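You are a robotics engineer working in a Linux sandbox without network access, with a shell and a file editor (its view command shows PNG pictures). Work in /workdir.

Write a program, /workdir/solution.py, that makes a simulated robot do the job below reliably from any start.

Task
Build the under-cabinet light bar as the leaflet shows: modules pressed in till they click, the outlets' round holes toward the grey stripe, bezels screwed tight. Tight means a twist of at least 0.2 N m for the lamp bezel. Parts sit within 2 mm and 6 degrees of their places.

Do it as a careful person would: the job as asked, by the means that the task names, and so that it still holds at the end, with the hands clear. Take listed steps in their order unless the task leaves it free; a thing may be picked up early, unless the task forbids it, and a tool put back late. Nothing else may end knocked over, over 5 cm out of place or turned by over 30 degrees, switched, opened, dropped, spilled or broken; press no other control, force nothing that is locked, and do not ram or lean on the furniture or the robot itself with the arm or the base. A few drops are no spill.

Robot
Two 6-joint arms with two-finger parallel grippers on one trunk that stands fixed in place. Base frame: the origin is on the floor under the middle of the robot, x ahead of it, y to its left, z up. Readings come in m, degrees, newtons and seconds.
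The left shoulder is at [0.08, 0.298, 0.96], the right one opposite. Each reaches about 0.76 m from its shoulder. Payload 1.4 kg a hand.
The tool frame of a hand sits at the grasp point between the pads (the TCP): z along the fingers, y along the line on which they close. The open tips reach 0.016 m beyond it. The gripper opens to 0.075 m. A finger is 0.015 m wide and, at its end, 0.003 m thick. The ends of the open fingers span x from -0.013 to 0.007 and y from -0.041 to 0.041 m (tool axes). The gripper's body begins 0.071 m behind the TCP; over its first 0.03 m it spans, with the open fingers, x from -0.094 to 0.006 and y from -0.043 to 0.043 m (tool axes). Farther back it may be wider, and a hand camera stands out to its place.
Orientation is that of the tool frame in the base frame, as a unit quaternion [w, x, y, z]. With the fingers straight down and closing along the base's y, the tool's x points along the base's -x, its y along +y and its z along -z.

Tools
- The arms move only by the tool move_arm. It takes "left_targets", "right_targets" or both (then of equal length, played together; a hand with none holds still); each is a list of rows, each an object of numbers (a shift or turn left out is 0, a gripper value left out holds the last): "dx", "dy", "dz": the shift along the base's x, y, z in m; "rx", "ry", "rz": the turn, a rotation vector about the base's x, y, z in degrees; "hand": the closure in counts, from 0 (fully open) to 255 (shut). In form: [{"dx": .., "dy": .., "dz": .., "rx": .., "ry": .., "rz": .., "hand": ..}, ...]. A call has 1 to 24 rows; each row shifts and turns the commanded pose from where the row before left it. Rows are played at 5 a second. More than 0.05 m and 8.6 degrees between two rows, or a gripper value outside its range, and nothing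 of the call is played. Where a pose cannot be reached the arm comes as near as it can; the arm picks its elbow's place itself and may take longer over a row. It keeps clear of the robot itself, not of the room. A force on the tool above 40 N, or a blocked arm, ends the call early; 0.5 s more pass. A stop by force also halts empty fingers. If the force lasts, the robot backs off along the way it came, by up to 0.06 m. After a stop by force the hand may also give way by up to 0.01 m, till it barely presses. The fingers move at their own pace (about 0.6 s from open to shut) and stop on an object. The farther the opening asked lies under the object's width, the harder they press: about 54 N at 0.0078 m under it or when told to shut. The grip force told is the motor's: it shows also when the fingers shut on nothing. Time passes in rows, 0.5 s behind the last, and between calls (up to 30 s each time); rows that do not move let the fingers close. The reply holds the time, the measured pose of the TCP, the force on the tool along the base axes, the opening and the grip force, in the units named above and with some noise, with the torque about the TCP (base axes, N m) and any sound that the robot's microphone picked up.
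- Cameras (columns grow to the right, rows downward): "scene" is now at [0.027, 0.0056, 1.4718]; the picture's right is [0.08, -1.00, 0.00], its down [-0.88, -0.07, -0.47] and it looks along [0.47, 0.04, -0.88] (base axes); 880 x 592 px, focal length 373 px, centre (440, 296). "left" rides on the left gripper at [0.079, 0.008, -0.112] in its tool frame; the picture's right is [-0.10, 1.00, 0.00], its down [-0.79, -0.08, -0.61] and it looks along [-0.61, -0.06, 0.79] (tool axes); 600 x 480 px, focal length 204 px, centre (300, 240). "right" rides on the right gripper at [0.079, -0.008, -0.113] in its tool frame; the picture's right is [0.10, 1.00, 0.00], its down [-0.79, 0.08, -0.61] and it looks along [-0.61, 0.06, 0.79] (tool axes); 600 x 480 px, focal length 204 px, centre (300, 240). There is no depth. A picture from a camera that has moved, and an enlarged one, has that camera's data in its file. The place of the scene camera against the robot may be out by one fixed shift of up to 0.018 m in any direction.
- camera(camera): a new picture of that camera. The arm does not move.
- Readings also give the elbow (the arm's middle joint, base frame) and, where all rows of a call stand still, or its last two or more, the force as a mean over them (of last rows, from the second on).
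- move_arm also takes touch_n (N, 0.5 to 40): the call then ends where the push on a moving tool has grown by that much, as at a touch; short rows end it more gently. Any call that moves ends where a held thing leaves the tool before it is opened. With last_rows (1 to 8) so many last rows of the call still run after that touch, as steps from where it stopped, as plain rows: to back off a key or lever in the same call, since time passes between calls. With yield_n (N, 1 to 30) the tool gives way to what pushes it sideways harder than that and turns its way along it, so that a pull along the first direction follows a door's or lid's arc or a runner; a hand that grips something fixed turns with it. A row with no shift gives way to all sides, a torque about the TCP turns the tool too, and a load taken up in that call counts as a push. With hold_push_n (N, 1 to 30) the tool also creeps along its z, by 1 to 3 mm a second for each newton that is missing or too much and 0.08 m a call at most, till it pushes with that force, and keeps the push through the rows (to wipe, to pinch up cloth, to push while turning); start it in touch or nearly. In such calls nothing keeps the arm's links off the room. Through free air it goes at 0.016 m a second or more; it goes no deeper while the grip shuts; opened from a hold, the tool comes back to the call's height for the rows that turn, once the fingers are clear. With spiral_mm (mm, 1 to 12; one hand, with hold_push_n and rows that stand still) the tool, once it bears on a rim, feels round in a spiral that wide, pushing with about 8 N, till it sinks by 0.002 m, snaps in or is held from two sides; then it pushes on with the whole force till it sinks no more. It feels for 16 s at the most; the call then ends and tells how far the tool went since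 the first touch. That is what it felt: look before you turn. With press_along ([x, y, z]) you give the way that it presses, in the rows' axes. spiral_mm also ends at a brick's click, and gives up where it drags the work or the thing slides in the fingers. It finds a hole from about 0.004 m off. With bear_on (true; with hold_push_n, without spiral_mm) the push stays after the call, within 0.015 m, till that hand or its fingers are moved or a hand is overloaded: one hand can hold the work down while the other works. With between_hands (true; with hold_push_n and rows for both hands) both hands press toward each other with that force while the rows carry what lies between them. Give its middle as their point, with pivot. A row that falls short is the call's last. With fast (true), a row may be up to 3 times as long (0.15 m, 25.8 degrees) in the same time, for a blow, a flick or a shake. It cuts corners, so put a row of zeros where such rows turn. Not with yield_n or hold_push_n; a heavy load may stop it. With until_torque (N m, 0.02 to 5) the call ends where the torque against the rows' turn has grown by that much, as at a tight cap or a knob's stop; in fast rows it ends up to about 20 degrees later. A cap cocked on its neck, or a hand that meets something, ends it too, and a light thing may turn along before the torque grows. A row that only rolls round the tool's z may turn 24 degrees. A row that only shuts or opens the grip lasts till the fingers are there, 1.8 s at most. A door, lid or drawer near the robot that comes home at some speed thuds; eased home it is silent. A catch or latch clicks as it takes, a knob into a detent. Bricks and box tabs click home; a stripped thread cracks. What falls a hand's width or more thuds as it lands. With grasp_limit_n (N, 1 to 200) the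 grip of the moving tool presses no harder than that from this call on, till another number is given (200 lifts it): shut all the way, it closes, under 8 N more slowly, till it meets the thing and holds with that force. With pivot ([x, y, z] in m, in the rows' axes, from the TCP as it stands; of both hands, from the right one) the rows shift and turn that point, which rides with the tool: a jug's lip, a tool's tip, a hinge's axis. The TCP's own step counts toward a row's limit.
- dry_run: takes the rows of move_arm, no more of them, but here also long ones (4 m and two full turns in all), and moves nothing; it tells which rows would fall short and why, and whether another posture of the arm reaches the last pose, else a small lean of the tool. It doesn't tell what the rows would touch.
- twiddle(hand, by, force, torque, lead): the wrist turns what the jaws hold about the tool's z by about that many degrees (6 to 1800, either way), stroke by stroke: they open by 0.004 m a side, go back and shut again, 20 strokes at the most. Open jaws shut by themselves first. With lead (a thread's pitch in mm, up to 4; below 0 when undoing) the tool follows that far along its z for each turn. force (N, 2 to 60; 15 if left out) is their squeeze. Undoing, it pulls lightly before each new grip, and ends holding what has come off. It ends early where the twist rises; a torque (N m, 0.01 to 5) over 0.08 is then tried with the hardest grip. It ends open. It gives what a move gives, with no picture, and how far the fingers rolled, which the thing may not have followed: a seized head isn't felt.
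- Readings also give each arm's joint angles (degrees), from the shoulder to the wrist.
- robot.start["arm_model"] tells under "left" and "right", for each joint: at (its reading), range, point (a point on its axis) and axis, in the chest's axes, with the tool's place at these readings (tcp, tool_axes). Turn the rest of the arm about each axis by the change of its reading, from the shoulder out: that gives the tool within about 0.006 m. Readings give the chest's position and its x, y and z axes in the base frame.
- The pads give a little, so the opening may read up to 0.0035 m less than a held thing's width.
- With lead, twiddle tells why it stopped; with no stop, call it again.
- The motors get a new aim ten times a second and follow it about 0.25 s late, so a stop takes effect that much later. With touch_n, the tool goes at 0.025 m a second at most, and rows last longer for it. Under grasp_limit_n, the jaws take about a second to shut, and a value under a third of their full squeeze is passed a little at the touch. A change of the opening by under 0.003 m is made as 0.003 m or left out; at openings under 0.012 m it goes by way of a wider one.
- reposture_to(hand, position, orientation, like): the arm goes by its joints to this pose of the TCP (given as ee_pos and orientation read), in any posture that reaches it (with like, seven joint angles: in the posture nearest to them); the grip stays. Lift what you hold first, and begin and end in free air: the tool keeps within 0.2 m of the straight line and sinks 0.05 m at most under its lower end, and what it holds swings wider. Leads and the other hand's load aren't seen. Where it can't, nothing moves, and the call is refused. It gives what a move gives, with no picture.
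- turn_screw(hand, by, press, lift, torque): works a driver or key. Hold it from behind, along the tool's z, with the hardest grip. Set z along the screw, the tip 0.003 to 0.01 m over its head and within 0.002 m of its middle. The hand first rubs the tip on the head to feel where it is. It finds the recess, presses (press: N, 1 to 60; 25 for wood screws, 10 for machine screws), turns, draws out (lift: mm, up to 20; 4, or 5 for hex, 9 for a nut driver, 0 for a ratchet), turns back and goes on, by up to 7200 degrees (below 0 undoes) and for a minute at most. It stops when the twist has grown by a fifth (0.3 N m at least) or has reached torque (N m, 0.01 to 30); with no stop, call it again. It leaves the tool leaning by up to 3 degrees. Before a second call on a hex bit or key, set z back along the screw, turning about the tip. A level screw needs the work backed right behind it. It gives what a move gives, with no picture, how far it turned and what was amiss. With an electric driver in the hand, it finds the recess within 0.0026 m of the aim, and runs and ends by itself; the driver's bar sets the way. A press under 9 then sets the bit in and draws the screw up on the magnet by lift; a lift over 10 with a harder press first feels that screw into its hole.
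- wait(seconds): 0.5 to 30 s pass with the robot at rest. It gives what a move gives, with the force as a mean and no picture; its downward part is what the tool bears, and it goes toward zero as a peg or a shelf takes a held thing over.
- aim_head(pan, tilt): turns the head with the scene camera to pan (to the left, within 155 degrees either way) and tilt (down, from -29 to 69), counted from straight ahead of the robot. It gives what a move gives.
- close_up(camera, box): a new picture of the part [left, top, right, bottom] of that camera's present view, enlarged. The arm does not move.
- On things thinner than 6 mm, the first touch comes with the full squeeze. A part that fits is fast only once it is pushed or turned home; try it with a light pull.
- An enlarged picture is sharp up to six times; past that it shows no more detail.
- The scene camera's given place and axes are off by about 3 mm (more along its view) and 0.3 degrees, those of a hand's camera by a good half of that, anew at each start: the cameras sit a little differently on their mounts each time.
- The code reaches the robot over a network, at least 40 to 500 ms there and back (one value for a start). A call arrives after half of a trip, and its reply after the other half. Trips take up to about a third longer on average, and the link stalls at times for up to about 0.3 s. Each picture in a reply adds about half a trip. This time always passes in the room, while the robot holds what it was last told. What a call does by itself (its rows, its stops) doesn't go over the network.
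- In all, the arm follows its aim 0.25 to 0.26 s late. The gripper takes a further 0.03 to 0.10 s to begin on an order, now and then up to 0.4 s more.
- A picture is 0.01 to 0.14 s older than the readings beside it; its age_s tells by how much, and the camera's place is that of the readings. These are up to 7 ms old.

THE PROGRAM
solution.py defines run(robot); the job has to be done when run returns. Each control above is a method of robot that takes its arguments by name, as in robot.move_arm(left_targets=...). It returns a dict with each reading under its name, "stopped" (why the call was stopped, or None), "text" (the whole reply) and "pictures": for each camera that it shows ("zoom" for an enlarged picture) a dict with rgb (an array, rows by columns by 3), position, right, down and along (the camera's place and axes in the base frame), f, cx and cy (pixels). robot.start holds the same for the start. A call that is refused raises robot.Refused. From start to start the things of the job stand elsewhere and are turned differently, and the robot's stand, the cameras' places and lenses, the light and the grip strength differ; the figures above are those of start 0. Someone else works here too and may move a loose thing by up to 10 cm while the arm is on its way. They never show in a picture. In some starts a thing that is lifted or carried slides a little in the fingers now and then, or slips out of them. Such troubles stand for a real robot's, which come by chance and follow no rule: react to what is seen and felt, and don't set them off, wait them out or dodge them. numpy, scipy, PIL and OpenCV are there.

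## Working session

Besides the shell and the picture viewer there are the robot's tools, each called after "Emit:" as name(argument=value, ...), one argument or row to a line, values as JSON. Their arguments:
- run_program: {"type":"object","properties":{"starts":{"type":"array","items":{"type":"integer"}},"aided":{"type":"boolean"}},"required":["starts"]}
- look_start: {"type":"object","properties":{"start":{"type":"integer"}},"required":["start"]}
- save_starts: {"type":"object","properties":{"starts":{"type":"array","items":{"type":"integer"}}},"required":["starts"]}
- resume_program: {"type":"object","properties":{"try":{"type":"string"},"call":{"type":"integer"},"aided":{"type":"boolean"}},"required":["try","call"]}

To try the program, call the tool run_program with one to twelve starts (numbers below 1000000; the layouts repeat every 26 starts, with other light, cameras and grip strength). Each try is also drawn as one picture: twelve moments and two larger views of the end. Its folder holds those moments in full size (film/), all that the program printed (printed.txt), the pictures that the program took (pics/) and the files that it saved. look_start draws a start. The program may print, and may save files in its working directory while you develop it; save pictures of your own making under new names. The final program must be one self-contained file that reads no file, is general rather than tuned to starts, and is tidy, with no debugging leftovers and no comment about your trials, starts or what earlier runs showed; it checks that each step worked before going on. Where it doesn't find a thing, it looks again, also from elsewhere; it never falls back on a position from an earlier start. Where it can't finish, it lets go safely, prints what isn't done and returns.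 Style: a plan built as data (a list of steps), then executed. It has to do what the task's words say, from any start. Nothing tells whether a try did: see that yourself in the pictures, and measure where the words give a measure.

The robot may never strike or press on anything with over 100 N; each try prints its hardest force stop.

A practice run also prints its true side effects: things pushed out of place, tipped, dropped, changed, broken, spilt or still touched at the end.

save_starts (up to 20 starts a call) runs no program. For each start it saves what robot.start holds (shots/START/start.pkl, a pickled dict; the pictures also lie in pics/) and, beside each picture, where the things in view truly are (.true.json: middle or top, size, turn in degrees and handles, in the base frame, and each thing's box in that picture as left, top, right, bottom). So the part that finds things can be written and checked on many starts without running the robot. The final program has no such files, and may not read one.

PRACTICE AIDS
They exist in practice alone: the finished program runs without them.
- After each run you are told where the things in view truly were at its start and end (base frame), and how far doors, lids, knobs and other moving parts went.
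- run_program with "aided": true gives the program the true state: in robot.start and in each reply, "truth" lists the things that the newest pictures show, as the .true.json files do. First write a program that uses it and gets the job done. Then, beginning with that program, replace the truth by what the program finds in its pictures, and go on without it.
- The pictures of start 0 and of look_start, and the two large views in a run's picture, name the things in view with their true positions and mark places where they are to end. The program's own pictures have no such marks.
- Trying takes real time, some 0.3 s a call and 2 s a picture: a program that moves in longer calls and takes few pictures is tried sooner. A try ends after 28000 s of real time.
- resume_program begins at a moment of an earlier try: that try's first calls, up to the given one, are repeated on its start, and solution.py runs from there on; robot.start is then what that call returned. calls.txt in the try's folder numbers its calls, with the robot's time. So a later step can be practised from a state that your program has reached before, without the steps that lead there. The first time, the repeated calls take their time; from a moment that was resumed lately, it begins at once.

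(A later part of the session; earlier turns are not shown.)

```bash
cd /workdir; cat src/a_geometry.py src/b_shapes.py src/c_vision.py
```

```text
"""Builds the under-cabinet light bar with two arms and three cameras."""
import collections
import functools
import itertools
import math
import re

import cv2
import numpy as np
from scipy import ndimage
from scipy.spatial import ConvexHull
from scipy.spatial.transform import Rotation

MM = 0.001
DEG = math.pi / 180
TABLE_Z = 0.74
BAR_Z = 0.773
SIDES = ("left", "right")


# ---------------------------------------------------------------- poses

def turn(axis, angle):
    """Rotation by an angle in degrees about x (0), y (1) or z (2)."""
    c, s = math.cos(angle * DEG), math.sin(angle * DEG)
    if axis == 0:
        return np.array([[1, 0, 0], [0, c, -s], [0, s, c]])
    if axis == 1:
        return np.array([[c, 0, s], [0, 1, 0], [-s, 0, c]])
    return np.array([[c, -s, 0], [s, c, 0], [0, 0, 1]])


def rot(vector):
    x, y, z = vector
    angle = math.sqrt(x * x + y * y + z * z) + 1e-30
    k = np.array([[0, -z, y], [z, 0, -x], [-y, x, 0]]) / angle
    return np.eye(3) + math.sin(angle) * k + (1 - math.cos(angle)) * k @ k


def rotvec(matrix):
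    v = 0.5 * np.array([matrix[2, 1] - matrix[1, 2], matrix[0, 2] - matrix[2, 0], matrix[1, 0] - matrix[0, 1]])
    sine, cosine = math.sqrt(v @ v), (np.trace(matrix) - 1) / 2
    if cosine < -0.9:
        return Rotation.from_matrix(matrix).as_rotvec()
    return v * math.atan2(sine, cosine) / (sine + 1e-30)


def frame(position=(0, 0, 0), rotation=None):
    pose = np.eye(4)
    pose[:3, 3] = position
    if rotation is not None:
        pose[:3, :3] = rotation
    return pose


def upright(x, y, z, yaw=0.0):
    return frame((x, y, z), turn(2, yaw))


def inverse(pose):
    return frame(-pose[:3, :3].T @ pose[:3, 3], pose[:3, :3].T)


def shifted(pose, shift):
    return frame(pose[:3, 3] + shift, pose[:3, :3])


def raised(pose, height):
    return shifted(pose, (0, 0, height))


def apply(pose, points):
    return np.asarray(points) @ pose[:3, :3].T + pose[:3, 3]


def yaw_of(pose):
    return math.atan2(pose[1, 0] - pose[0, 1], pose[0, 0] + pose[1, 1]) / DEG


def lean_of(pose):
    return math.acos(min(1.0, max(-1.0, pose[2, 2]))) / DEG


def wrap(angle, period=360):
    return (angle + period / 2) % period - period / 2


def apart(a, b):
    """Distance and angle between two poses."""
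    return norm(b[:3, 3] - a[:3, 3]), norm(rotvec(b[:3, :3] @ a[:3, :3].T)) / DEG


def norm(vector):
    return float(np.linalg.norm(vector))


def unit(vectors):
    return vectors / (np.linalg.norm(vectors, axis=-1, keepdims=True) + 1e-12)


def attitude(heading, tilt, bank=0.0):
    """Fingers down, leaning toward the heading by tilt; bank lifts one end of the closing line."""
    return turn(2, heading) @ turn(0, bank) @ turn(1, -tilt) @ np.diag([-1.0, 1.0, -1.0])


# ---------------------------------------------------------------- kinematics

ARM_BASE = {"left": np.array([0.06, 0.3, 0.96]), "right": np.array([0.06, -0.3, 0.96])}
SHOULDER, UPPER_ARM, FOREARM, WRIST = 0.02, 0.264, 0.2522, 0.074
HAND = np.array([0.044, 0.0, 0.1663])
JOINT_LOW = np.array([-120, -80, 0, -72, -86, -116])
JOINT_HIGH = np.array([120, 114, 155, 99, 86, 116])


def forward(side, q):
    """Tool pose for swing, shoulder, elbow, wrist pitch, wrist yaw and roll in degrees."""
    a, b, c = q[1] * DEG, (q[1] + q[2]) * DEG, (q[1] + q[2] + q[3]) * DEG
    out = SHOULDER + UPPER_ARM * math.sin(a) + FOREARM * math.sin(b) + WRIST * math.sin(c)
    up = UPPER_ARM * math.cos(a) + FOREARM * math.cos(b) + WRIST * math.cos(c)
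    swing = turn(2, q[0])
    rotation = swing @ turn(1, c / DEG) @ turn(0, q[4]) @ turn(2, q[5])
    return frame(ARM_BASE[side] + swing @ (out, 0, up) + rotation @ HAND, rotation)


def solve(side, rotations, positions, bend=0.0):
    """Joint angles and spare reach for one or many tool poses; the elbow keeps at least this bend."""
    w = positions - rotations @ HAND - ARM_BASE[side]
    swing = np.arctan2(w[..., 1], w[..., 0])
    cs, sn = np.cos(swing)[..., None], np.sin(swing)[..., None]
    ahead = cs * rotations[..., 0, :] + sn * rotations[..., 1, :]
    across = cs * rotations[..., 1, :] - sn * rotations[..., 0, :]
    pitch = np.arctan2(ahead[..., 2], rotations[..., 2, 2]) % (2 * np.pi)
    out = np.hypot(w[..., 0], w[..., 1]) - SHOULDER - WRIST * np.sin(pitch)
    up = w[..., 2] - WRIST * np.cos(pitch)
    span = np.hypot(out, up)
    cosine = (span ** 2 - UPPER_ARM ** 2 - FOREARM ** 2) / (2 * UPPER_ARM * FOREARM)
    elbow = np.arccos(np.clip(cosine, -1, math.cos(bend * DEG)))
    shoulder = np.arctan2(out, up) - np.arctan2(FOREARM * np.sin(elbow), UPPER_ARM + FOREARM * np.cos(elbow))
    q = np.stack([swing, shoulder, elbow, pitch - shoulder - elbow, np.arcsin(np.clip(-across[..., 2], -1, 1)),
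                  np.arctan2(across[..., 0], across[..., 1])], -1)
    return q / DEG, UPPER_ARM + FOREARM - span


def joints(side, pose, bend=0.0):
    return solve(side, pose[:3, :3], pose[:3, 3], bend)[0]


def outward(side, pose):
    """The level direction from an arm's base to a place."""
    return unit((pose[:3, 3] - ARM_BASE[side]) * (1, 1, 0))


def jacobian(side, q, point):
    """Shift of a point of the tool (m) and the tool's turn, for a radian of each joint."""
    pose = forward(side, q)
    columns = []
    for nudge in 0.01 * np.eye(6):
        moved = forward(side, q + nudge)
        columns.append(np.r_[apply(moved, point) - apply(pose, point), rotvec(moved[:3, :3] @ pose[:3, :3].T)])
    return np.array(columns).T / (0.01 * DEG)
# ---------------------------------------------------------------- shapes (given in mm)

class Shape:
    """Edges for matching against pictures and convex solids for hiding them.

    The origin is the middle of the underside. Polarity +1 means brighter on the left of an
    edge's direction as seen from the camera, -1 darker, 0 not known.
    """

    def __init__(self):
        self.samples = np.zeros((0, 12))
        self.cones = []
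        self.solids = []
        self.openings = []
        self.hulls = []

    def _add(self, points, tangents, polarity, out=(0, 0, 0), fillet=0.0, weight=1.0):
        block = np.zeros((len(points), 12))
        block[:, :3], block[:, 3:6], block[:, 6:9] = points * MM, tangents, out
        block[:, 9:] = polarity, fillet * MM, weight
        self.samples = np.vstack([self.samples, block])

    def line(self, a, b, polarity=0, step=1.5, trim=1.0, **more):
        a, b = np.array(a, float), np.array(b, float)
        length = norm(b - a)
        along = np.linspace(trim, length - trim, max(2, int(length / step)))
        self._add(a + along[:, None] * unit(b - a), unit(b - a), polarity, **more)

    def rectangle(self, x, y, z, half_x, half_y, polarity=0, rise=1, **more):
        corners = [(x - half_x, y - half_y, z), (x + half_x, y - half_y, z),
                   (x + half_x, y + half_y, z), (x - half_x, y + half_y, z)]
        for k, side in enumerate([(0, -1), (1, 0), (0, 1), (-1, 0)]):
            self.line(corners[k], corners[(k + 1) % 4], polarity, out=unit(np.array([*side, rise])), **more)

    def circle(self, radius, z, polarity=0, y=0.0, rise=1, **more):
        angles = np.linspace(0, 2 * np.pi, int(radius * 3.5) + 8, endpoint=False)
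        radial = np.c_[np.cos(angles), np.sin(angles), 0 * angles]
        self._add(radial * radius + (0, y, z), np.cross((0, 0, 1), radial), polarity,
                  out=unit(radial + (0, 0, rise)), **more)

    def solid(self, corners):
        corners = np.array(corners, float) * MM
        self.solids.append(np.unique(ConvexHull(corners).equations.round(7), axis=0))
        self.hulls.append(corners)

    def joined(self, other, place):
        """This shape with another one fixed to it."""
        whole, added = Shape(), other.samples.copy()
        added[:, :3] = apply(place, added[:, :3])
        added[:, 3:9] = (added[:, 3:9].reshape(-1, 2, 3) @ place[:3, :3].T).reshape(-1, 6)
        whole.samples = np.vstack([self.samples, added[added[:, 11] >= 1][::2]])
        whole.solids, whole.hulls = list(self.solids), list(self.hulls)
        for corners in other.hulls:
            whole.solid(apply(place, corners) / MM)
        whole.samples = whole.samples[whole.depth(whole.samples[:, :3]) < 1.2 * MM]
        return whole

    def depth(self, points):
        """How deep points lie within the solids; below 0 outside."""
        return np.max([-(points @ planes[:, :3].T + planes[:, 3]).max(-1) for planes in self.solids], 0)

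    def box(self, x, y, z):
        self.solid(list(itertools.product(x, y, z)))

    def block(self, half_x, half_y, low, high, fillet=0.0, top=1.0, bottom=1.0):
        """A box with its edges; top and bottom weigh the level ones."""
        self.box((-half_x, half_x), (-half_y, half_y), (low, high))
        trim = 1.0 + fillet
        if top:
            self.rectangle(0, 0, high, half_x, half_y, fillet=fillet, trim=trim, weight=top)
        if bottom:
            self.rectangle(0, 0, low, half_x, half_y, rise=-1, fillet=fillet, trim=trim, weight=bottom)
        for i, j in itertools.product((-1, 1), repeat=2):
            self.line((i * half_x, j * half_y, low), (i * half_x, j * half_y, high),
                      out=unit(np.array([i, j, 0])), fillet=fillet, trim=trim)

    def cone(self, low_radius, low, high_radius, high, y=0.0, outline=True):
        angles = np.arange(24) * np.pi / 12
        self.solid([(r * math.cos(a), y + r * math.sin(a), z)
                    for r, z in ((low_radius, low), (high_radius, high)) for a in angles])
        if outline:
            self.cones.append(np.array([low_radius, low, high_radius, high]) * MM)

    def edges(self, eye):
        """Points, directions, polarities and weights of the edges that show from a point."""
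        s = self.samples
        points, tangents, out, fillet = s[:, :3], s[:, 3:6], s[:, 6:9], s[:, 10:11]
        grazing = unit(np.cross(tangents, points - eye))
        facing = (grazing * out).sum(1, keepdims=True)
        outline = abs(facing) > math.sqrt(0.5)
        points = points + fillet * (np.where(outline, grazing * np.sign(facing), out) - math.sqrt(2) * out)
        found = [np.c_[points, tangents, s[:, 9], s[:, 11] * np.where(outline | (fillet < 1 * MM), 1, 0.15)[:, 0]]]
        for low_radius, low, high_radius, high in self.cones:
            slope = (high_radius - low_radius) / (high - low)
            cosine = (low_radius + slope * (eye[2] - low)) / (math.hypot(eye[0], eye[1]) + 1e-9)
            for sign in (-1, 1) if abs(cosine) < 0.95 else ():
                angle = math.atan2(eye[1], eye[0]) + sign * math.acos(cosine)
                radial = np.array([math.cos(angle), math.sin(angle), 0])
                a, b = radial * low_radius + (0, 0, low), radial * high_radius + (0, 0, high)
                steps = np.linspace(0.12, 0.88, max(2, int((high - low) / (1.5 * MM))))[:, None]
                found.append(np.c_[a + steps * (b - a), 0 * steps + unit(b - a), 0 * steps, 0 * steps + 1])
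        found = np.vstack(found)
        points = found[:, :3]
        within, shut_in = np.zeros((2, len(points)), bool)
        for radius, z in np.reshape(self.openings, (-1, 2)) * MM:
            below = (np.hypot(points[:, 0], points[:, 1]) < radius + 1e-4) & (points[:, 2] < z - 1e-4)
            way_out = points + (eye - points) * (z - points[:, 2:]) / np.maximum(eye[2] - points[:, 2:], 1e-6)
            within |= below
            shut_in |= below & (np.hypot(way_out[:, 0], way_out[:, 1]) > radius - 0.5 * MM)
        return found[~np.where(within, shut_in, self.hides(points, eye, -0.75 * MM))]

    def hides(self, points, eye, margin):
        hidden = np.zeros(len(points), bool)
        for planes in self.solids:
            height = points @ planes[:, :3].T + planes[:, 3] - margin
            climb = (eye - points) @ planes[:, :3].T
            cross = -height / np.where(abs(climb) < 1e-12, 1e-12, climb)
            enter = np.where(climb <= -1e-12, cross, 0).max(1).clip(0)
            hidden |= enter < np.where(climb > -1e-12, cross, 1).min(1).clip(None, 1)
        return hidden


SOCKETS = (172, 0, -172)
POCKETS = (110, 62, -62, -110)
BAR_END = 215


def bar_shape():
    """The housing; its origin is the middle of its top."""
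    shape = Shape()
    shape.box((-40, 40), (-BAR_END, BAR_END), (-32, 0))
    shape.rectangle(0, 0, 0, 40, BAR_END, 1, step=2.5)
    for y in POCKETS:
        shape.rectangle(0, y, 0, 17.5, 14.5, -1)
    for y in SOCKETS:
        shape.circle(20, 5.8, -1, y=y)
        shape.cone(24, 0, 23.5, 5.8, y=y, outline=False)
    return shape


def module_shape(kind):
    shape = Shape()
    shape.block(17.2, 14.2, 1.4, 21.2, top=0)
    shape.block(21.05, 17.5, 21.2, 32.05, fillet=1.5)
    if kind == "switch":
        shape.box((-13, 13), (-8.9, 8.9), (32, 35))
        shape.rectangle(0, 0, 35, 13, 8.9, weight=0.3)
    if kind == "usb":
        for x in (-6.8, 6.8):
            shape.rectangle(x, 0, 32.05, 2.4, 6.85, weight=0.2)
    return shape


def cover_shape():
    """The slot opens toward -y."""
    shape = Shape()
    shape.block(40.05, 7.75, 0.2, 29.9, fillet=0.65, bottom=0)
    shape.line((-40, 7.75, 0.2), (40, 7.75, 0.2))
    for x in (-1, 1):
        shape.line((40 * x, -7.75, 0.2), (40 * x, 7.75, 0.2))
        shape.line((40 * x, -7.75, 0.2), (12.75 * x, -7.75, 0.2))
    shape.samples[abs(shape.samples[:, 4]) > 0.5, 11] = 3
    return shape


def lamp_shape():
    shape = Shape()
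    shape.cone(19.4, 0, 19.4, 15.6)
    shape.cone(8.5, 15.6, 7.2, 20.6)
    shape.circle(19.4, 15.6)
    shape.circle(19.4, 0.5, weight=0.5)
    shape.circle(19.4, 11.6, weight=0.3)
    shape.circle(19.4, 8.35, weight=0.3)
    shape.circle(8.5, 15.6, weight=0.3)
    shape.circle(7.2, 20.6, weight=0.5)
    return shape


def reflector_shape():
    shape = Shape()
    shape.cone(19.25, 0, 19.25, 10.9)
    shape.circle(19.25, 10.9)
    shape.circle(19.25, 0.8, weight=0.3)
    shape.circle(16.3, 10.9)
    shape.circle(16.3, 6.4, weight=0.7)
    shape.circle(9.1, 3.4)
    shape.circle(9.1, 0.8, weight=0.5)
    shape.openings = [(16.3, 10.9), (9.1, 3.4)]
    return shape


def lens_shape():
    shape = Shape()
    shape.cone(19.3, 4, 19.3, 10.05)
    shape.circle(19.3, 10.05)
    shape.circle(19.3, 4)
    return shape


def bezel_shape():
    shape = Shape()
    shape.cone(28, 0, 28.7, 30)
    shape.cone(28.5, 30, 28, 37.3, outline=False)
    shape.circle(26.3, 39)
    shape.circle(15.8, 39, -1)
    shape.circle(28, 0.1, weight=0.5)
    return shape


def leaflet_shape():
    """A board that leans back from its foot."""
    shape = Shape()
    shape.line((0, -207, 0), (0, 207, 0))
    for y in (-207, 207):
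        shape.line((0, y, 0), (38, y, 60), step=1)
    for x in range(0, 160, 4):
        shape.box((x - 2, 200), (-209, 209), (0, 1.65 * x + 9))
    return shape


def hand_shape(gap):
    """Fingers and gripper body in the tool frame."""
    shape = Shape()
    half = gap / MM / 2
    for side in (-1, 1):
        tip = [(x, side * (half + y), 15.5) for x in (-6, 7.2) for y in (0.3, 2.8)]
        knee = [(x, side * (half + y), -12) for x in (-26, 7.6) for y in (0.3, 8)]
        root = [(x, side * (half + y), -60) for x in (-60, 8.5) for y in (2, 29)]
        shape.solid(tip + knee)
        shape.solid(knee + root)
    shape.box((-94, 9), (-70, 70), (-101, -68))
    return shape


BAR, LEAFLET = bar_shape(), leaflet_shape()
SHAPES = {"outlet": module_shape("outlet"), "usb": module_shape("usb"), "switch": module_shape("switch"),
          "cover": cover_shape(), "lamp": lamp_shape(), "reflector": reflector_shape(), "lens": lens_shape(),
          "bezel": bezel_shape()}
MODULES = ("outlet", "usb", "switch")
ROUND = ("lamp", "reflector", "lens", "bezel")
# ---------------------------------------------------------------- pictures

View = collections.namedtuple("View", "camera hand")


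class Picture:
    """One camera picture with the camera's place as the robot reads it."""

    def __init__(self, camera, data):
        self.camera = camera
        self.rgb = np.asarray(data["rgb"])
        self.f, self.centre = float(data["f"]), np.array([data["cx"], data["cy"]], float)
        u, _, vt = np.linalg.svd(np.array([data["right"], data["down"], data["along"]], float).T)
        self.read = frame(data["position"], u @ vt)
        self.image = cv2.GaussianBlur(self.rgb.astype(np.float32), (0, 0), 0.8)
        self.size = np.array(self.rgb.shape[1::-1])
        self.hand = None
        self._field = None

    def project(self, points):
        return self.centre + self.f * points[..., :2] / np.maximum(points[..., 2:], 1e-3)

    def inside(self, points, border=3):
        uv = self.project(points)
        return (points[..., 2] > 0.03) & ((uv > border) & (uv < self.size - border)).all(-1)

    def sample(self, uv, image=None):
        maps = (uv - 0.5).astype(np.float32).reshape(-1, uv.shape[-2], 2)
        values = cv2.remap(self.image if image is None else image, maps, None, cv2.INTER_LINEAR,
                           borderMode=cv2.BORDER_REPLICATE)
        return values.reshape(*uv.shape[:-1], -1)

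    def normals(self, points, tangents):
        along = unit(self.project(points + 1e-4 * tangents) - self.project(points))
        return np.c_[along[:, 1], -along[:, 0]]

    def field(self):
        """Edge direction (as a doubled angle) and brightness slope, both scaled to at most one."""
        if self._field is None:
            self._field = edge_field(self.image)
        return self._field

    def trace(self, points, normals, polarity, reach):
        """Pixel offsets along the normals to the likeliest edges, and those edges' strength."""
        steps = np.arange(-math.ceil(reach) - 2, math.ceil(reach) + 2.1, 0.5)
        lines = self.project(points)[:, None] + steps[:, None] * normals[:, None]
        across = normals[:, None, ::-1] * (1, -1)
        profile = sum(self.sample(lines + k * across) for k in (-1.2, 0, 1.2)) / 3
        slope = profile[:, 3:] - profile[:, :-3]
        size = np.sqrt((slope ** 2).mean(2))
        size = np.where(slope.sum(2) * polarity[:, None] < 0, 0.1 * size, size)
        steps = steps[:-3] + 0.75
        strength = size / (size + 3 + 0.03 * profile[:, 1:-2].mean(2))
        peak = (size[:, 1:-1] >= size[:, :-2]) & (size[:, 1:-1] > size[:, 2:])
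        score = peak * (strength ** 2 * size ** 0.25 * np.exp(-0.5 * (steps / reach) ** 2))[:, 1:-1]
        rows, best = np.arange(len(points)), score.argmax(1) + 1
        a, b, c = size[rows, best - 1], size[rows, best], size[rows, best + 1]
        offset = steps[best] + 0.25 * np.clip((a - c) / np.minimum(a - 2 * b + c, -1e-6), -1, 1)
        brighter = slope[rows, best].mean(1) / (profile[rows, best + 1].mean(1) + 10)
        return offset + 0.45 * np.tanh(2 * brighter), strength[rows, best] * peak[rows, best - 1]


def edge_field(image, blur=1.0):
    image = cv2.GaussianBlur(image, (0, 0), 0.7)
    gx, gy = cv2.Sobel(image, cv2.CV_32F, 1, 0) / 8, cv2.Sobel(image, cv2.CV_32F, 0, 1) / 8
    xx, yy, xy = (gx * gx).mean(2), (gy * gy).mean(2), (gx * gy).mean(2)
    power = xx + yy + (1.5 + 0.02 * image.mean(2)) ** 2
    field = np.dstack([(xx - yy) / power, 2 * xy / power, gx.mean(2) / np.sqrt(power), gy.mean(2) / np.sqrt(power)])
    return cv2.GaussianBlur(field, (0, 0), blur)


def edge_code(normals, polarity):
    """What edge_field holds on an ideal edge."""
    x, y, signed = normals[:, 0], normals[:, 1], abs(polarity)
    return np.c_[(x * x - y * y) * (1 - signed), 2 * x * y * (1 - signed), x * polarity, y * polarity]


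def visible_edges(picture, shape, pose, blockers=()):
    """A shape's edges in camera axes; pose and the blockers' poses are in camera axes too."""
    edges = shape.edges(inverse(pose)[:3, 3])
    edges[:, :3], edges[:, 3:6] = apply(pose, edges[:, :3]), edges[:, 3:6] @ pose[:3, :3].T
    edges = edges[picture.inside(edges[:, :3])]
    for other, place, margin in blockers:
        back = inverse(place)
        edges = edges[~other.hides(apply(back, edges[:, :3]), back[:3, 3], margin)]
    return edges


def shift_scores(picture, edges, shifts):
    """How well the edges lie on the picture's edges after each of the shifts (camera axes)."""
    edges = edges[::max(1, len(edges) // 150)]
    code = edge_code(picture.normals(edges[:, :3], edges[:, 3:6]), edges[:, 6]) * edges[:, 7:]
    points = edges[None, :, :3] + shifts[:, None]
    values = picture.sample(picture.project(points), picture.field()) * picture.inside(points)[..., None]
    return np.einsum("snk,nk->s", values, code) / edges[:, 7].sum()


def peaks(scores, count, width=3):
    """Indices of the highest local maxima of an array."""
    found = np.argwhere(scores == ndimage.maximum_filter(scores, width, mode="nearest"))
    return found[np.argsort(-scores[tuple(found.T)])[:count]]
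```

```bash
cd /workdir; cat src/d_tracker.py src/e_arm.py
```

```text
# ---------------------------------------------------------------- where things truly are

ARM_STATE = {"left": 0, "right": 21}
SCENE_STATE, BAR_STATE, PART_STATE = slice(42, 48), slice(48, 51), slice(51, 57)
BACKLASH = 0.13
JOINT_SCATTER = 0.17
REACHES = ((2, 1.2, 0.7, 0.5), (6, 4, 3, 2, 1.2, 0.7, 0.5))


def twist(values):
    return frame(values[:3] * MM, rot(values[3:] * DEG))


class Tracker:
    """A Kalman filter over the arms' errors, the cameras' mounts, the bar and one part (mm, degrees).

    Each arm has six joint offsets, three sags, six mount errors and six offsets that fade as it moves.
    """

    def __init__(self):
        arm_mean = np.r_[np.zeros(6), 0.4, 0.15, 2.0, np.zeros(12)]
        arm_spread = np.r_[[2.0] * 6, 0.4, 0.4, 1.5, [1.8] * 3, [0.17] * 3, [JOINT_SCATTER] * 6]
        self.state = np.r_[arm_mean, arm_mean, np.zeros(15)]
        self.cov = np.diag(np.r_[arm_spread, arm_spread, [10] * 3, [0.3] * 3, 30, 30, 5, np.zeros(6)] ** 2)
        self.mounts = {}
        self.shape, self.holder, self.nominal = None, None, np.eye(4)
        self.built = BAR

    def offsets(self, side, q, lag, state=None):
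        own = (self.state if state is None else state)[ARM_STATE[side]:]
        a, b, c = np.sin(np.cumsum(q[1:4]) * DEG)
        wrist = 0.12 * c
        elbow = wrist + 0.48 * b
        sag = np.r_[0, own[6:9] * (elbow + 0.77 * a, elbow, wrist), 0, 0]
        return own[:6] + sag + own[15:21] - BACKLASH * lag

    def tool(self, side, q, lag, state=None):
        return forward(side, q + self.offsets(side, q, lag, state))

    def camera(self, picture, state=None):
        state = self.state if state is None else state
        if picture.hand is None:
            return picture.read @ twist(state[SCENE_STATE])
        side, (q, lag, _) = picture.camera, picture.hand
        return self.tool(side, q, lag, state) @ self.mount(side, state)

    def mount(self, side, state):
        return self.mounts[side] @ twist(state[ARM_STATE[side] + 9:ARM_STATE[side] + 15])

    def bar(self, state=None):
        x, y, yaw = (self.state if state is None else state)[BAR_STATE]
        return upright(x * MM, y * MM, BAR_Z, yaw)

    def part(self, state=None):
        """The followed part's pose: in the frame of the hand or the bar that holds it, else in the base frame."""
        return self.nominal @ twist((self.state if state is None else state)[PART_STATE])

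    def follow(self, shape, pose, spread, holder=None):
        self.shape, self.holder, self.nominal = shape, holder, pose
        self.state[PART_STATE] = 0
        self.cov[PART_STATE], self.cov[:, PART_STATE] = 0, 0
        self.loosen(PART_STATE, spread)

    def place_bar(self, x, y, yaw, spread):
        self.state[BAR_STATE] = x / MM, y / MM, yaw
        self.cov[BAR_STATE], self.cov[:, BAR_STATE] = 0, 0
        self.loosen(BAR_STATE, spread)

    def forget(self):
        self.follow(None, np.eye(4), np.zeros(6))

    def loosen(self, where, spread):
        self.cov[where, where] += np.diag(np.array(spread, float) ** 2)

    def arm_moved(self, side, travel):
        keep = np.ones(len(self.state))
        where = slice(ARM_STATE[side] + 15, ARM_STATE[side] + 21)
        keep[where] = np.exp(-abs(travel) / 20)
        self.state *= keep
        self.cov *= np.outer(keep, keep)
        self.loosen(where, JOINT_SCATTER * np.sqrt(1 - keep[where] ** 2))

    def seen(self, picture, what, state=None):
        """Pose of the bar, the part or the hand in the camera's axes."""
        state = self.state if state is None else state
        if what == "hand":
            return inverse(self.mount(picture.camera, state))
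        if what == "part" and self.holder in SIDES:
            return inverse(self.mount(self.holder, state)) @ self.part(state)
        pose = inverse(self.camera(picture, state))
        if what == "bar" or self.holder == "bar":
            pose = pose @ self.bar(state)
        return pose if what == "bar" else pose @ self.part(state)

    def _slopes(self, picture, what):
        """How the pose in the camera's axes twists with each entry of the state."""
        back = inverse(self.seen(picture, what))
        slopes = np.zeros((6, len(self.state)))
        start = ARM_STATE.get(picture.camera)
        own = np.r_[SCENE_STATE] if start is None else np.arange(start, start + 21)
        for k in np.r_[own, BAR_STATE, PART_STATE]:
            state = self.state.copy()
            state[k] += 0.01
            change = self.seen(picture, what, state) @ back
            slopes[:, k] = np.r_[change[:3, 3], rotvec(change[:3, :3])] / 0.01
        return slopes

    def edges(self, picture, what):
        bar, blockers = self.seen(picture, "bar"), []
        if picture.hand is not None:
            blockers.append((hand_shape(picture.hand[2]), self.seen(picture, "hand"), 1.2 * MM))
        if what == "part":
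            blockers.append((self.built, bar, -0.5 * MM))
            return visible_edges(picture, self.shape, self.seen(picture, "part"), blockers)
        if self.shape is not None and self.holder in (None, "bar", picture.camera):
            blockers.append((self.shape, self.seen(picture, "part"), 1.5 * MM))
        return visible_edges(picture, self.built, bar, blockers)

    def _guesses(self, picture, what, span, rolls, count):
        """States for the best of a grid of shifts across the view, and of rolls about it."""
        edges = self.edges(picture, what)
        if len(edges) < 12:
            return []
        ray = unit(np.median(edges[:, :3], axis=0))
        middle = ray * np.median(np.linalg.norm(edges[:, :3], axis=1))
        a = unit(np.cross(ray, (0, 1, 0)))
        b = np.cross(ray, a)
        steps = np.linspace(-span, span, 2 * min(25, int(span * picture.f / middle[2] / 1.5) + 1) + 1)
        shifts = (steps[:, None, None] * a + steps[:, None] * b).reshape(-1, 3)
        scores = []
        for roll in rolls:
            rolled, spin = edges.copy(), rot(ray * roll * DEG)
            rolled[:, :3], rolled[:, 3:6] = edges[:, :3] @ spin.T, edges[:, 3:6] @ spin.T
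            scores.append(shift_scores(picture, rolled, shifts).reshape(len(steps), -1))
        rows = [np.r_[a, np.cross(middle, a)], np.r_[b, np.cross(middle, b)], np.r_[0, 0, 0, ray]]
        used = 3 if len(rolls) > 1 else 2
        slopes = np.array(rows[:used]) @ self._slopes(picture, what)
        noise = np.diag(np.array([0.1 * MM, 0.1 * MM, 0.5 * DEG])[:used] ** 2)
        gain = self.cov @ slopes.T @ np.linalg.inv(slopes @ self.cov @ slopes.T + noise)
        return [self.state + gain @ np.array([steps[i], steps[j], rolls[k] * DEG])[:used]
                for k, i, j in peaks(np.array(scores), count)]

    def _measure(self, picture, what, reach, slopes):
        edges = self.edges(picture, what)
        if len(edges) < 12:
            return None
        points = edges[:, :3]
        normals = picture.normals(points, edges[:, 3:6])
        scale = picture.f / points[:, 2]
        reach = max(1.2, reach * MM * float(np.median(scale)))
        offset, strength = picture.trace(points, normals, edges[:, 6], reach)
        push = np.c_[normals, -(normals * points[:, :2]).sum(1) / points[:, 2]] * scale[:, None]
        noise = np.hypot(0.3, 0.1 * MM * scale)
        return (np.c_[push, np.cross(points, push)] @ slopes, offset, strength, edges[:, 7], noise, reach)

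    def _refine(self, pictures, what, start, reaches):
        """Draws the state onto the pictures' edges. Returns the covariance and the share of edges found."""
        slopes, identity = None, np.eye(len(start))
        for reach in reaches:
            if slopes is None or reach > 1.5:
                slopes = [self._slopes(picture, what) for picture in pictures]
            found = [self._measure(picture, what, reach, slope) for picture, slope in zip(pictures, slopes)]
            found = [measured for measured in found if measured]
            step = np.zeros(len(start))
            for _ in range(4):
                normal, pull = 0 * identity, 0 * step
                for rows, offset, strength, weight, noise, pixels in found:
                    miss = (offset - rows @ step) / np.maximum(1.5 * noise, 0.4 * pixels)
                    weights = weight * strength ** 2 / (1 + miss ** 2) ** 2 / noise ** 2 / (1 + weight.sum() / 60)
                    normal += rows.T @ (rows * weights[:, None])
                    pull += rows.T @ (weights * offset)
                cov = np.linalg.solve(identity + self.cov @ normal, self.cov)
                step = start - self.state + cov @ (pull - normal @ (start - self.state))
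            self.state = self.state + step
        hits = sum(weight @ ((abs(offset - rows @ step) < 2.2 * noise) & (strength > 0.35))
                   for rows, offset, strength, weight, noise, _ in found)
        return (cov + cov.T) / 2, hits / (8 + sum(measured[3].sum() for measured in found))

    def fit(self, pictures, what, span=0, rolls=(0,), least=0.5):
        """Fits the bar or the part, first sought up to span (mm) from where it is expected.

        Returns the share of its edges that were found; under the least share nothing is changed.
        """
        start = self.state
        guesses = self._guesses(pictures[0], what, span * MM, rolls, 3) if span else []
        best = (0.0, start, self.cov)
        order = REACHES[::-1] if what == "bar" and len(rolls) > 1 else REACHES
        for reaches, guess in itertools.product(order, guesses[:1] + [start] + guesses[1:]):
            if best[0] > (0.75 if reaches is order[0] else 0.65):
                break
            self.state = guess
            cov, share = self._refine(pictures, what, start, reaches)
            if share > best[0]:
                best = (share, self.state, cov)
        self.state, self.cov = best[1:] if best[0] >= least else (start, self.cov)
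        return best[0]
# ---------------------------------------------------------------- arms

FRICTION = np.array([0.36, 1.4, 0.7, 0.68, 0.66, 0.58])
STIFFNESS = np.array([80, 80, 80, 10, 10, 10]) * DEG
PARK_JOINTS = {"left": np.array([55.0, 10, 90, 75, 0, 0]), "right": np.array([-55.0, 10, 90, 75, 0, 0])}
LEAST_BEND = 18.0
OPEN = 75 * MM
DOWN = np.array([0, 0, -1.0])


class Trouble(Exception):
    """Something didn't go as it should."""


def read_pose(reply, side):
    w, x, y, z = reply[side + "_orientation"]
    return frame(reply[side + "_ee_pos"], Rotation.from_quat([x, y, z, w]).as_matrix())


def counts(gap):
    return float(np.clip(255 * (1 - gap / OPEN), 0, 255))


class Arm:
    """Moves one arm to true poses, leading each joint by its friction."""

    def __init__(self, robot, tracker, side):
        self.robot, self.tracker, self.side = robot, tracker, side
        self.q = joints(side, read_pose(robot.start, side))
        self.aim, self.lag = self.q.copy(), np.zeros(6)
        self.friction = FRICTION.copy()
        self.doubt = np.array([np.diag([0.5, (0.3 * friction) ** 2]) for friction in FRICTION])
        self.reply, self.gap, self.clicked = robot.start, robot.start[side + "_finger_gap"], False
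        model, eye = robot.start["arm_model"][side], Picture(side, robot.start["pictures"][side])
        chest = frame(robot.start["chest position"], np.array(robot.start["chest axes"]).T)
        u, _, vt = np.linalg.svd(np.array(model["tool_axes"]).T)
        tracker.mounts[side] = inverse(chest @ frame(model["tcp"], u @ vt)) @ eye.read

    def pose(self):
        return self.tracker.tool(self.side, self.q, self.lag)

    def view(self):
        """A stand-in for a picture taken now, to tell where things would show."""
        return View(self.side, (self.q, self.lag, self.gap))

    def wanted(self, pose):
        """The joint readings at which the tool truly has this pose."""
        true = joints(self.side, pose, LEAST_BEND)
        return true - self.tracker.offsets(self.side, true, self.lag)

    def note(self, reply):
        q = joints(self.side, read_pose(reply, self.side))
        self.tracker.arm_moved(self.side, np.maximum(abs(q - self.q) - 0.1, 0))
        self.q, self.reply, self.gap = q, reply, reply[self.side + "_finger_gap"]
        self.clicked |= bool(re.search(r"heard:.*(snap|click)", reply["text"]))
        if reply["stopped"]:
            self.restart()

    def restart(self):
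        """After a stop the robot aims at where the tool is."""
        self.aim = self.q.copy()
        self.doubt[:, 0, 0] += 2

    def line(self, pose, start=None, step=25 * MM):
        """Joint readings along a straight way."""
        start = self.pose() if start is None else start
        shift, spin = pose[:3, 3] - start[:3, 3], rotvec(pose[:3, :3] @ start[:3, :3].T)
        n = max(1, math.ceil(norm(shift) / step), math.ceil(norm(spin) / (5 * DEG)))
        return [self.wanted(frame(start[:3, 3] + shift * k / n, rot(spin * k / n) @ start[:3, :3]))
                for k in range(1, n + 1)]

    def sweep(self, goal, start=None, pace=1.0):
        """Joint readings along a way on which all joints turn evenly."""
        start = self.q if start is None else start
        n = 1
        while True:
            path = [start + (goal - start) * k / n for k in range(n + 1)]
            longest = max(self._steps(a, b) for a, b in zip(path, path[1:])) / pace
            if longest <= 1:
                return path[1:]
            n = math.ceil(n * longest)

    def _steps(self, a, b):
        distance, angle = apart(forward(self.side, a), forward(self.side, b))
        return max(distance / 0.045, angle / 8)

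    def strain(self, q, point, force):
        """How far the soft joints' aim must lie beyond them for a point of the tool to push so."""
        return jacobian(self.side, q, point)[:3].T @ force / STIFFNESS

    def rows(self, path, point=(0, 0, 0), force=(0, 0, 0)):
        """Rows for a way of joint readings; the commanded pose is taken to follow them."""
        rows, last = [], self.q
        for q in path:
            moving = np.clip(abs(q - last) / 0.15, 0, 1)
            self.lag = self.lag + moving * (np.sign(q - last) - self.lag)
            rows += self.rows_to(q + self.lag * self.friction + (self.strain(q, point, force) if any(force) else 0))
            last = q
        return rows

    def rows_to(self, aim):
        rows = []
        for q in self.sweep(aim, self.aim):
            a, b = forward(self.side, self.aim), forward(self.side, q)
            values = np.r_[b[:3, 3] - a[:3, 3], rotvec(b[:3, :3] @ a[:3, :3].T) / DEG]
            rows.append(dict(zip(("dx", "dy", "dz", "rx", "ry", "rz"), map(float, values))))
            self.aim = q.copy()
        return rows

    def play(self, rows, may_stop=False, **options):
        """Plays rows and tells whether all of them ran."""
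        for first in range(0, len(rows), 24):
            self.note(self.robot.move_arm(**{self.side + "_targets": rows[first:first + 24]}, **options))
            if self.reply["stopped"] and may_stop:
                return False
            if self.reply["stopped"]:
                raise Trouble(f"the {self.side} arm was stopped: {self.reply['stopped']}")
        return True

    def follow(self, path, rest=3):
        """Goes a way through free air."""
        start = self.q
        before = (self.q, self.aim, self.lag)  #D
        self.play(self.rows(path) + [{}] * rest)
        moves(self, before, path, rest)  #D
        if rest > 1:
            self.learn(start, path[-1])

    def learn(self, start, goal):
        """Where the joints came to rest tells of their true aim and their friction."""
        error = self.q - goal
        if apart(forward(self.side, self.q), forward(self.side, goal))[0] > 0.03:
            self.restart()
            raise Trouble(f"the {self.side} arm didn't get where it was sent")
        self.doubt[:, 0, 0] += 0.02 + np.minimum(abs(self.q - start) / 120, 0.4)
        self.doubt[:, 1, 1] += (0.03 * FRICTION) ** 2
        sliding = ((self.q - start) * self.lag > 0.3) | (error * self.lag < -0.15)
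        for k in np.flatnonzero(sliding & (abs(self.lag) > 0.9)):
            slope = np.array([1, -self.lag[k]])
            gain = self.doubt[k] @ slope / (slope @ self.doubt[k] @ slope + 0.1)
            self.doubt[k] -= np.outer(gain, slope @ self.doubt[k])
            self.aim[k], self.friction[k] = (self.aim[k], self.friction[k]) + gain * np.clip(error[k], -2, 2)
        self.friction = np.clip(self.friction, 0.3 * FRICTION, 2 * FRICTION)

    def go(self, pose, step=25 * MM, rest=3):
        self.follow(self.line(pose, step=step), rest)

    def rise(self, height, step=10 * MM):
        self.go(raised(self.pose(), height), step, rest=2)

    def bear(self, keys, point, rest=1, **options):
        """Goes through pairs of a pose and the force with which a point of the tool is to push there."""
        rows = []
        self.lag[1] = 1
        for pose, force in keys:
            q = self.wanted(pose)
            rows += self.rows_to(q + self.lag * self.friction * (1, 1, 1, 0, 0, 0) + self.strain(q, point, force))
        return self.play(rows + [{}] * rest, **options)

    def firm_push(self, pose, point, force):
        """The straightest push with this downward force that the soft joints can give, if there is one."""
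        q, away = self.wanted(pose), outward(self.side, pose)
        for slant in np.arange(0, 0.46, 0.05):
            push = force * (DOWN + slant * away)
            distance, angle = apart(forward(self.side, q), forward(self.side, q + self.strain(q, point, push)))
            if distance < 0.122 and angle < 18:
                return push
        return None

    def relax(self):
        """Stops pushing, and stays."""
        self.play(self.rows_to(self.q + np.clip(self.aim - self.q, -0.5 * self.friction, 0.5 * self.friction)) + [{}])

    def spread(self, gap):
        if abs(gap - self.gap) > 1.5 * MM:
            self.play([{"hand": counts(gap)}])

    def shut(self, force):
        self.play([{"hand": 255}, {}], grasp_limit_n=force)

    def picture(self, around=None, radius=None):
        """The hand camera's whole view, or an enlarged one round a point in the camera's axes."""
        if around is None:
            data = self.robot.camera(camera=self.side)["pictures"][self.side]
        else:
            whole = self.robot.start["pictures"][self.side]
            size = np.array(np.shape(whole["rgb"])[1::-1])
            middle = np.array([whole["cx"], whole["cy"]]) + whole["f"] * around[:2] / around[2]
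            half = size / size[1] * np.clip(whole["f"] * radius / around[2], size[1] / 12, size[1] / 2.2)
            middle = np.clip(middle, half + 0.01, size - half - 0.01)
            data = enlarge(self.robot, self.side, middle - half, middle + half)
        picture = Picture(self.side, data)
        q = joints(self.side, picture.read @ inverse(self.tracker.mounts[self.side]))
        picture.hand = (q, self.lag.copy(), self.gap)
        return picture


def enlarge(robot, camera, low, high):
    return robot.close_up(camera=camera, box=[float(v) for v in (*low, *high)])["pictures"]["zoom"]


def move_both(left, right, left_path, right_path):
    starts = left.q, right.q
    rows = [left.rows(left_path), right.rows(right_path)]
    count = max(map(len, rows)) + 3
    rows = [own + [{}] * (count - len(own)) for own in rows]
    for first in range(0, count, 24):
        reply = left.robot.move_arm(left_targets=rows[0][first:first + 24], right_targets=rows[1][first:first + 24])
        left.note(reply)
        right.note(reply)
        if reply["stopped"]:
            raise Trouble(f"the arms were stopped: {reply['stopped']}")
    left.learn(starts[0], left_path[-1])
    right.learn(starts[1], right_path[-1])
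```

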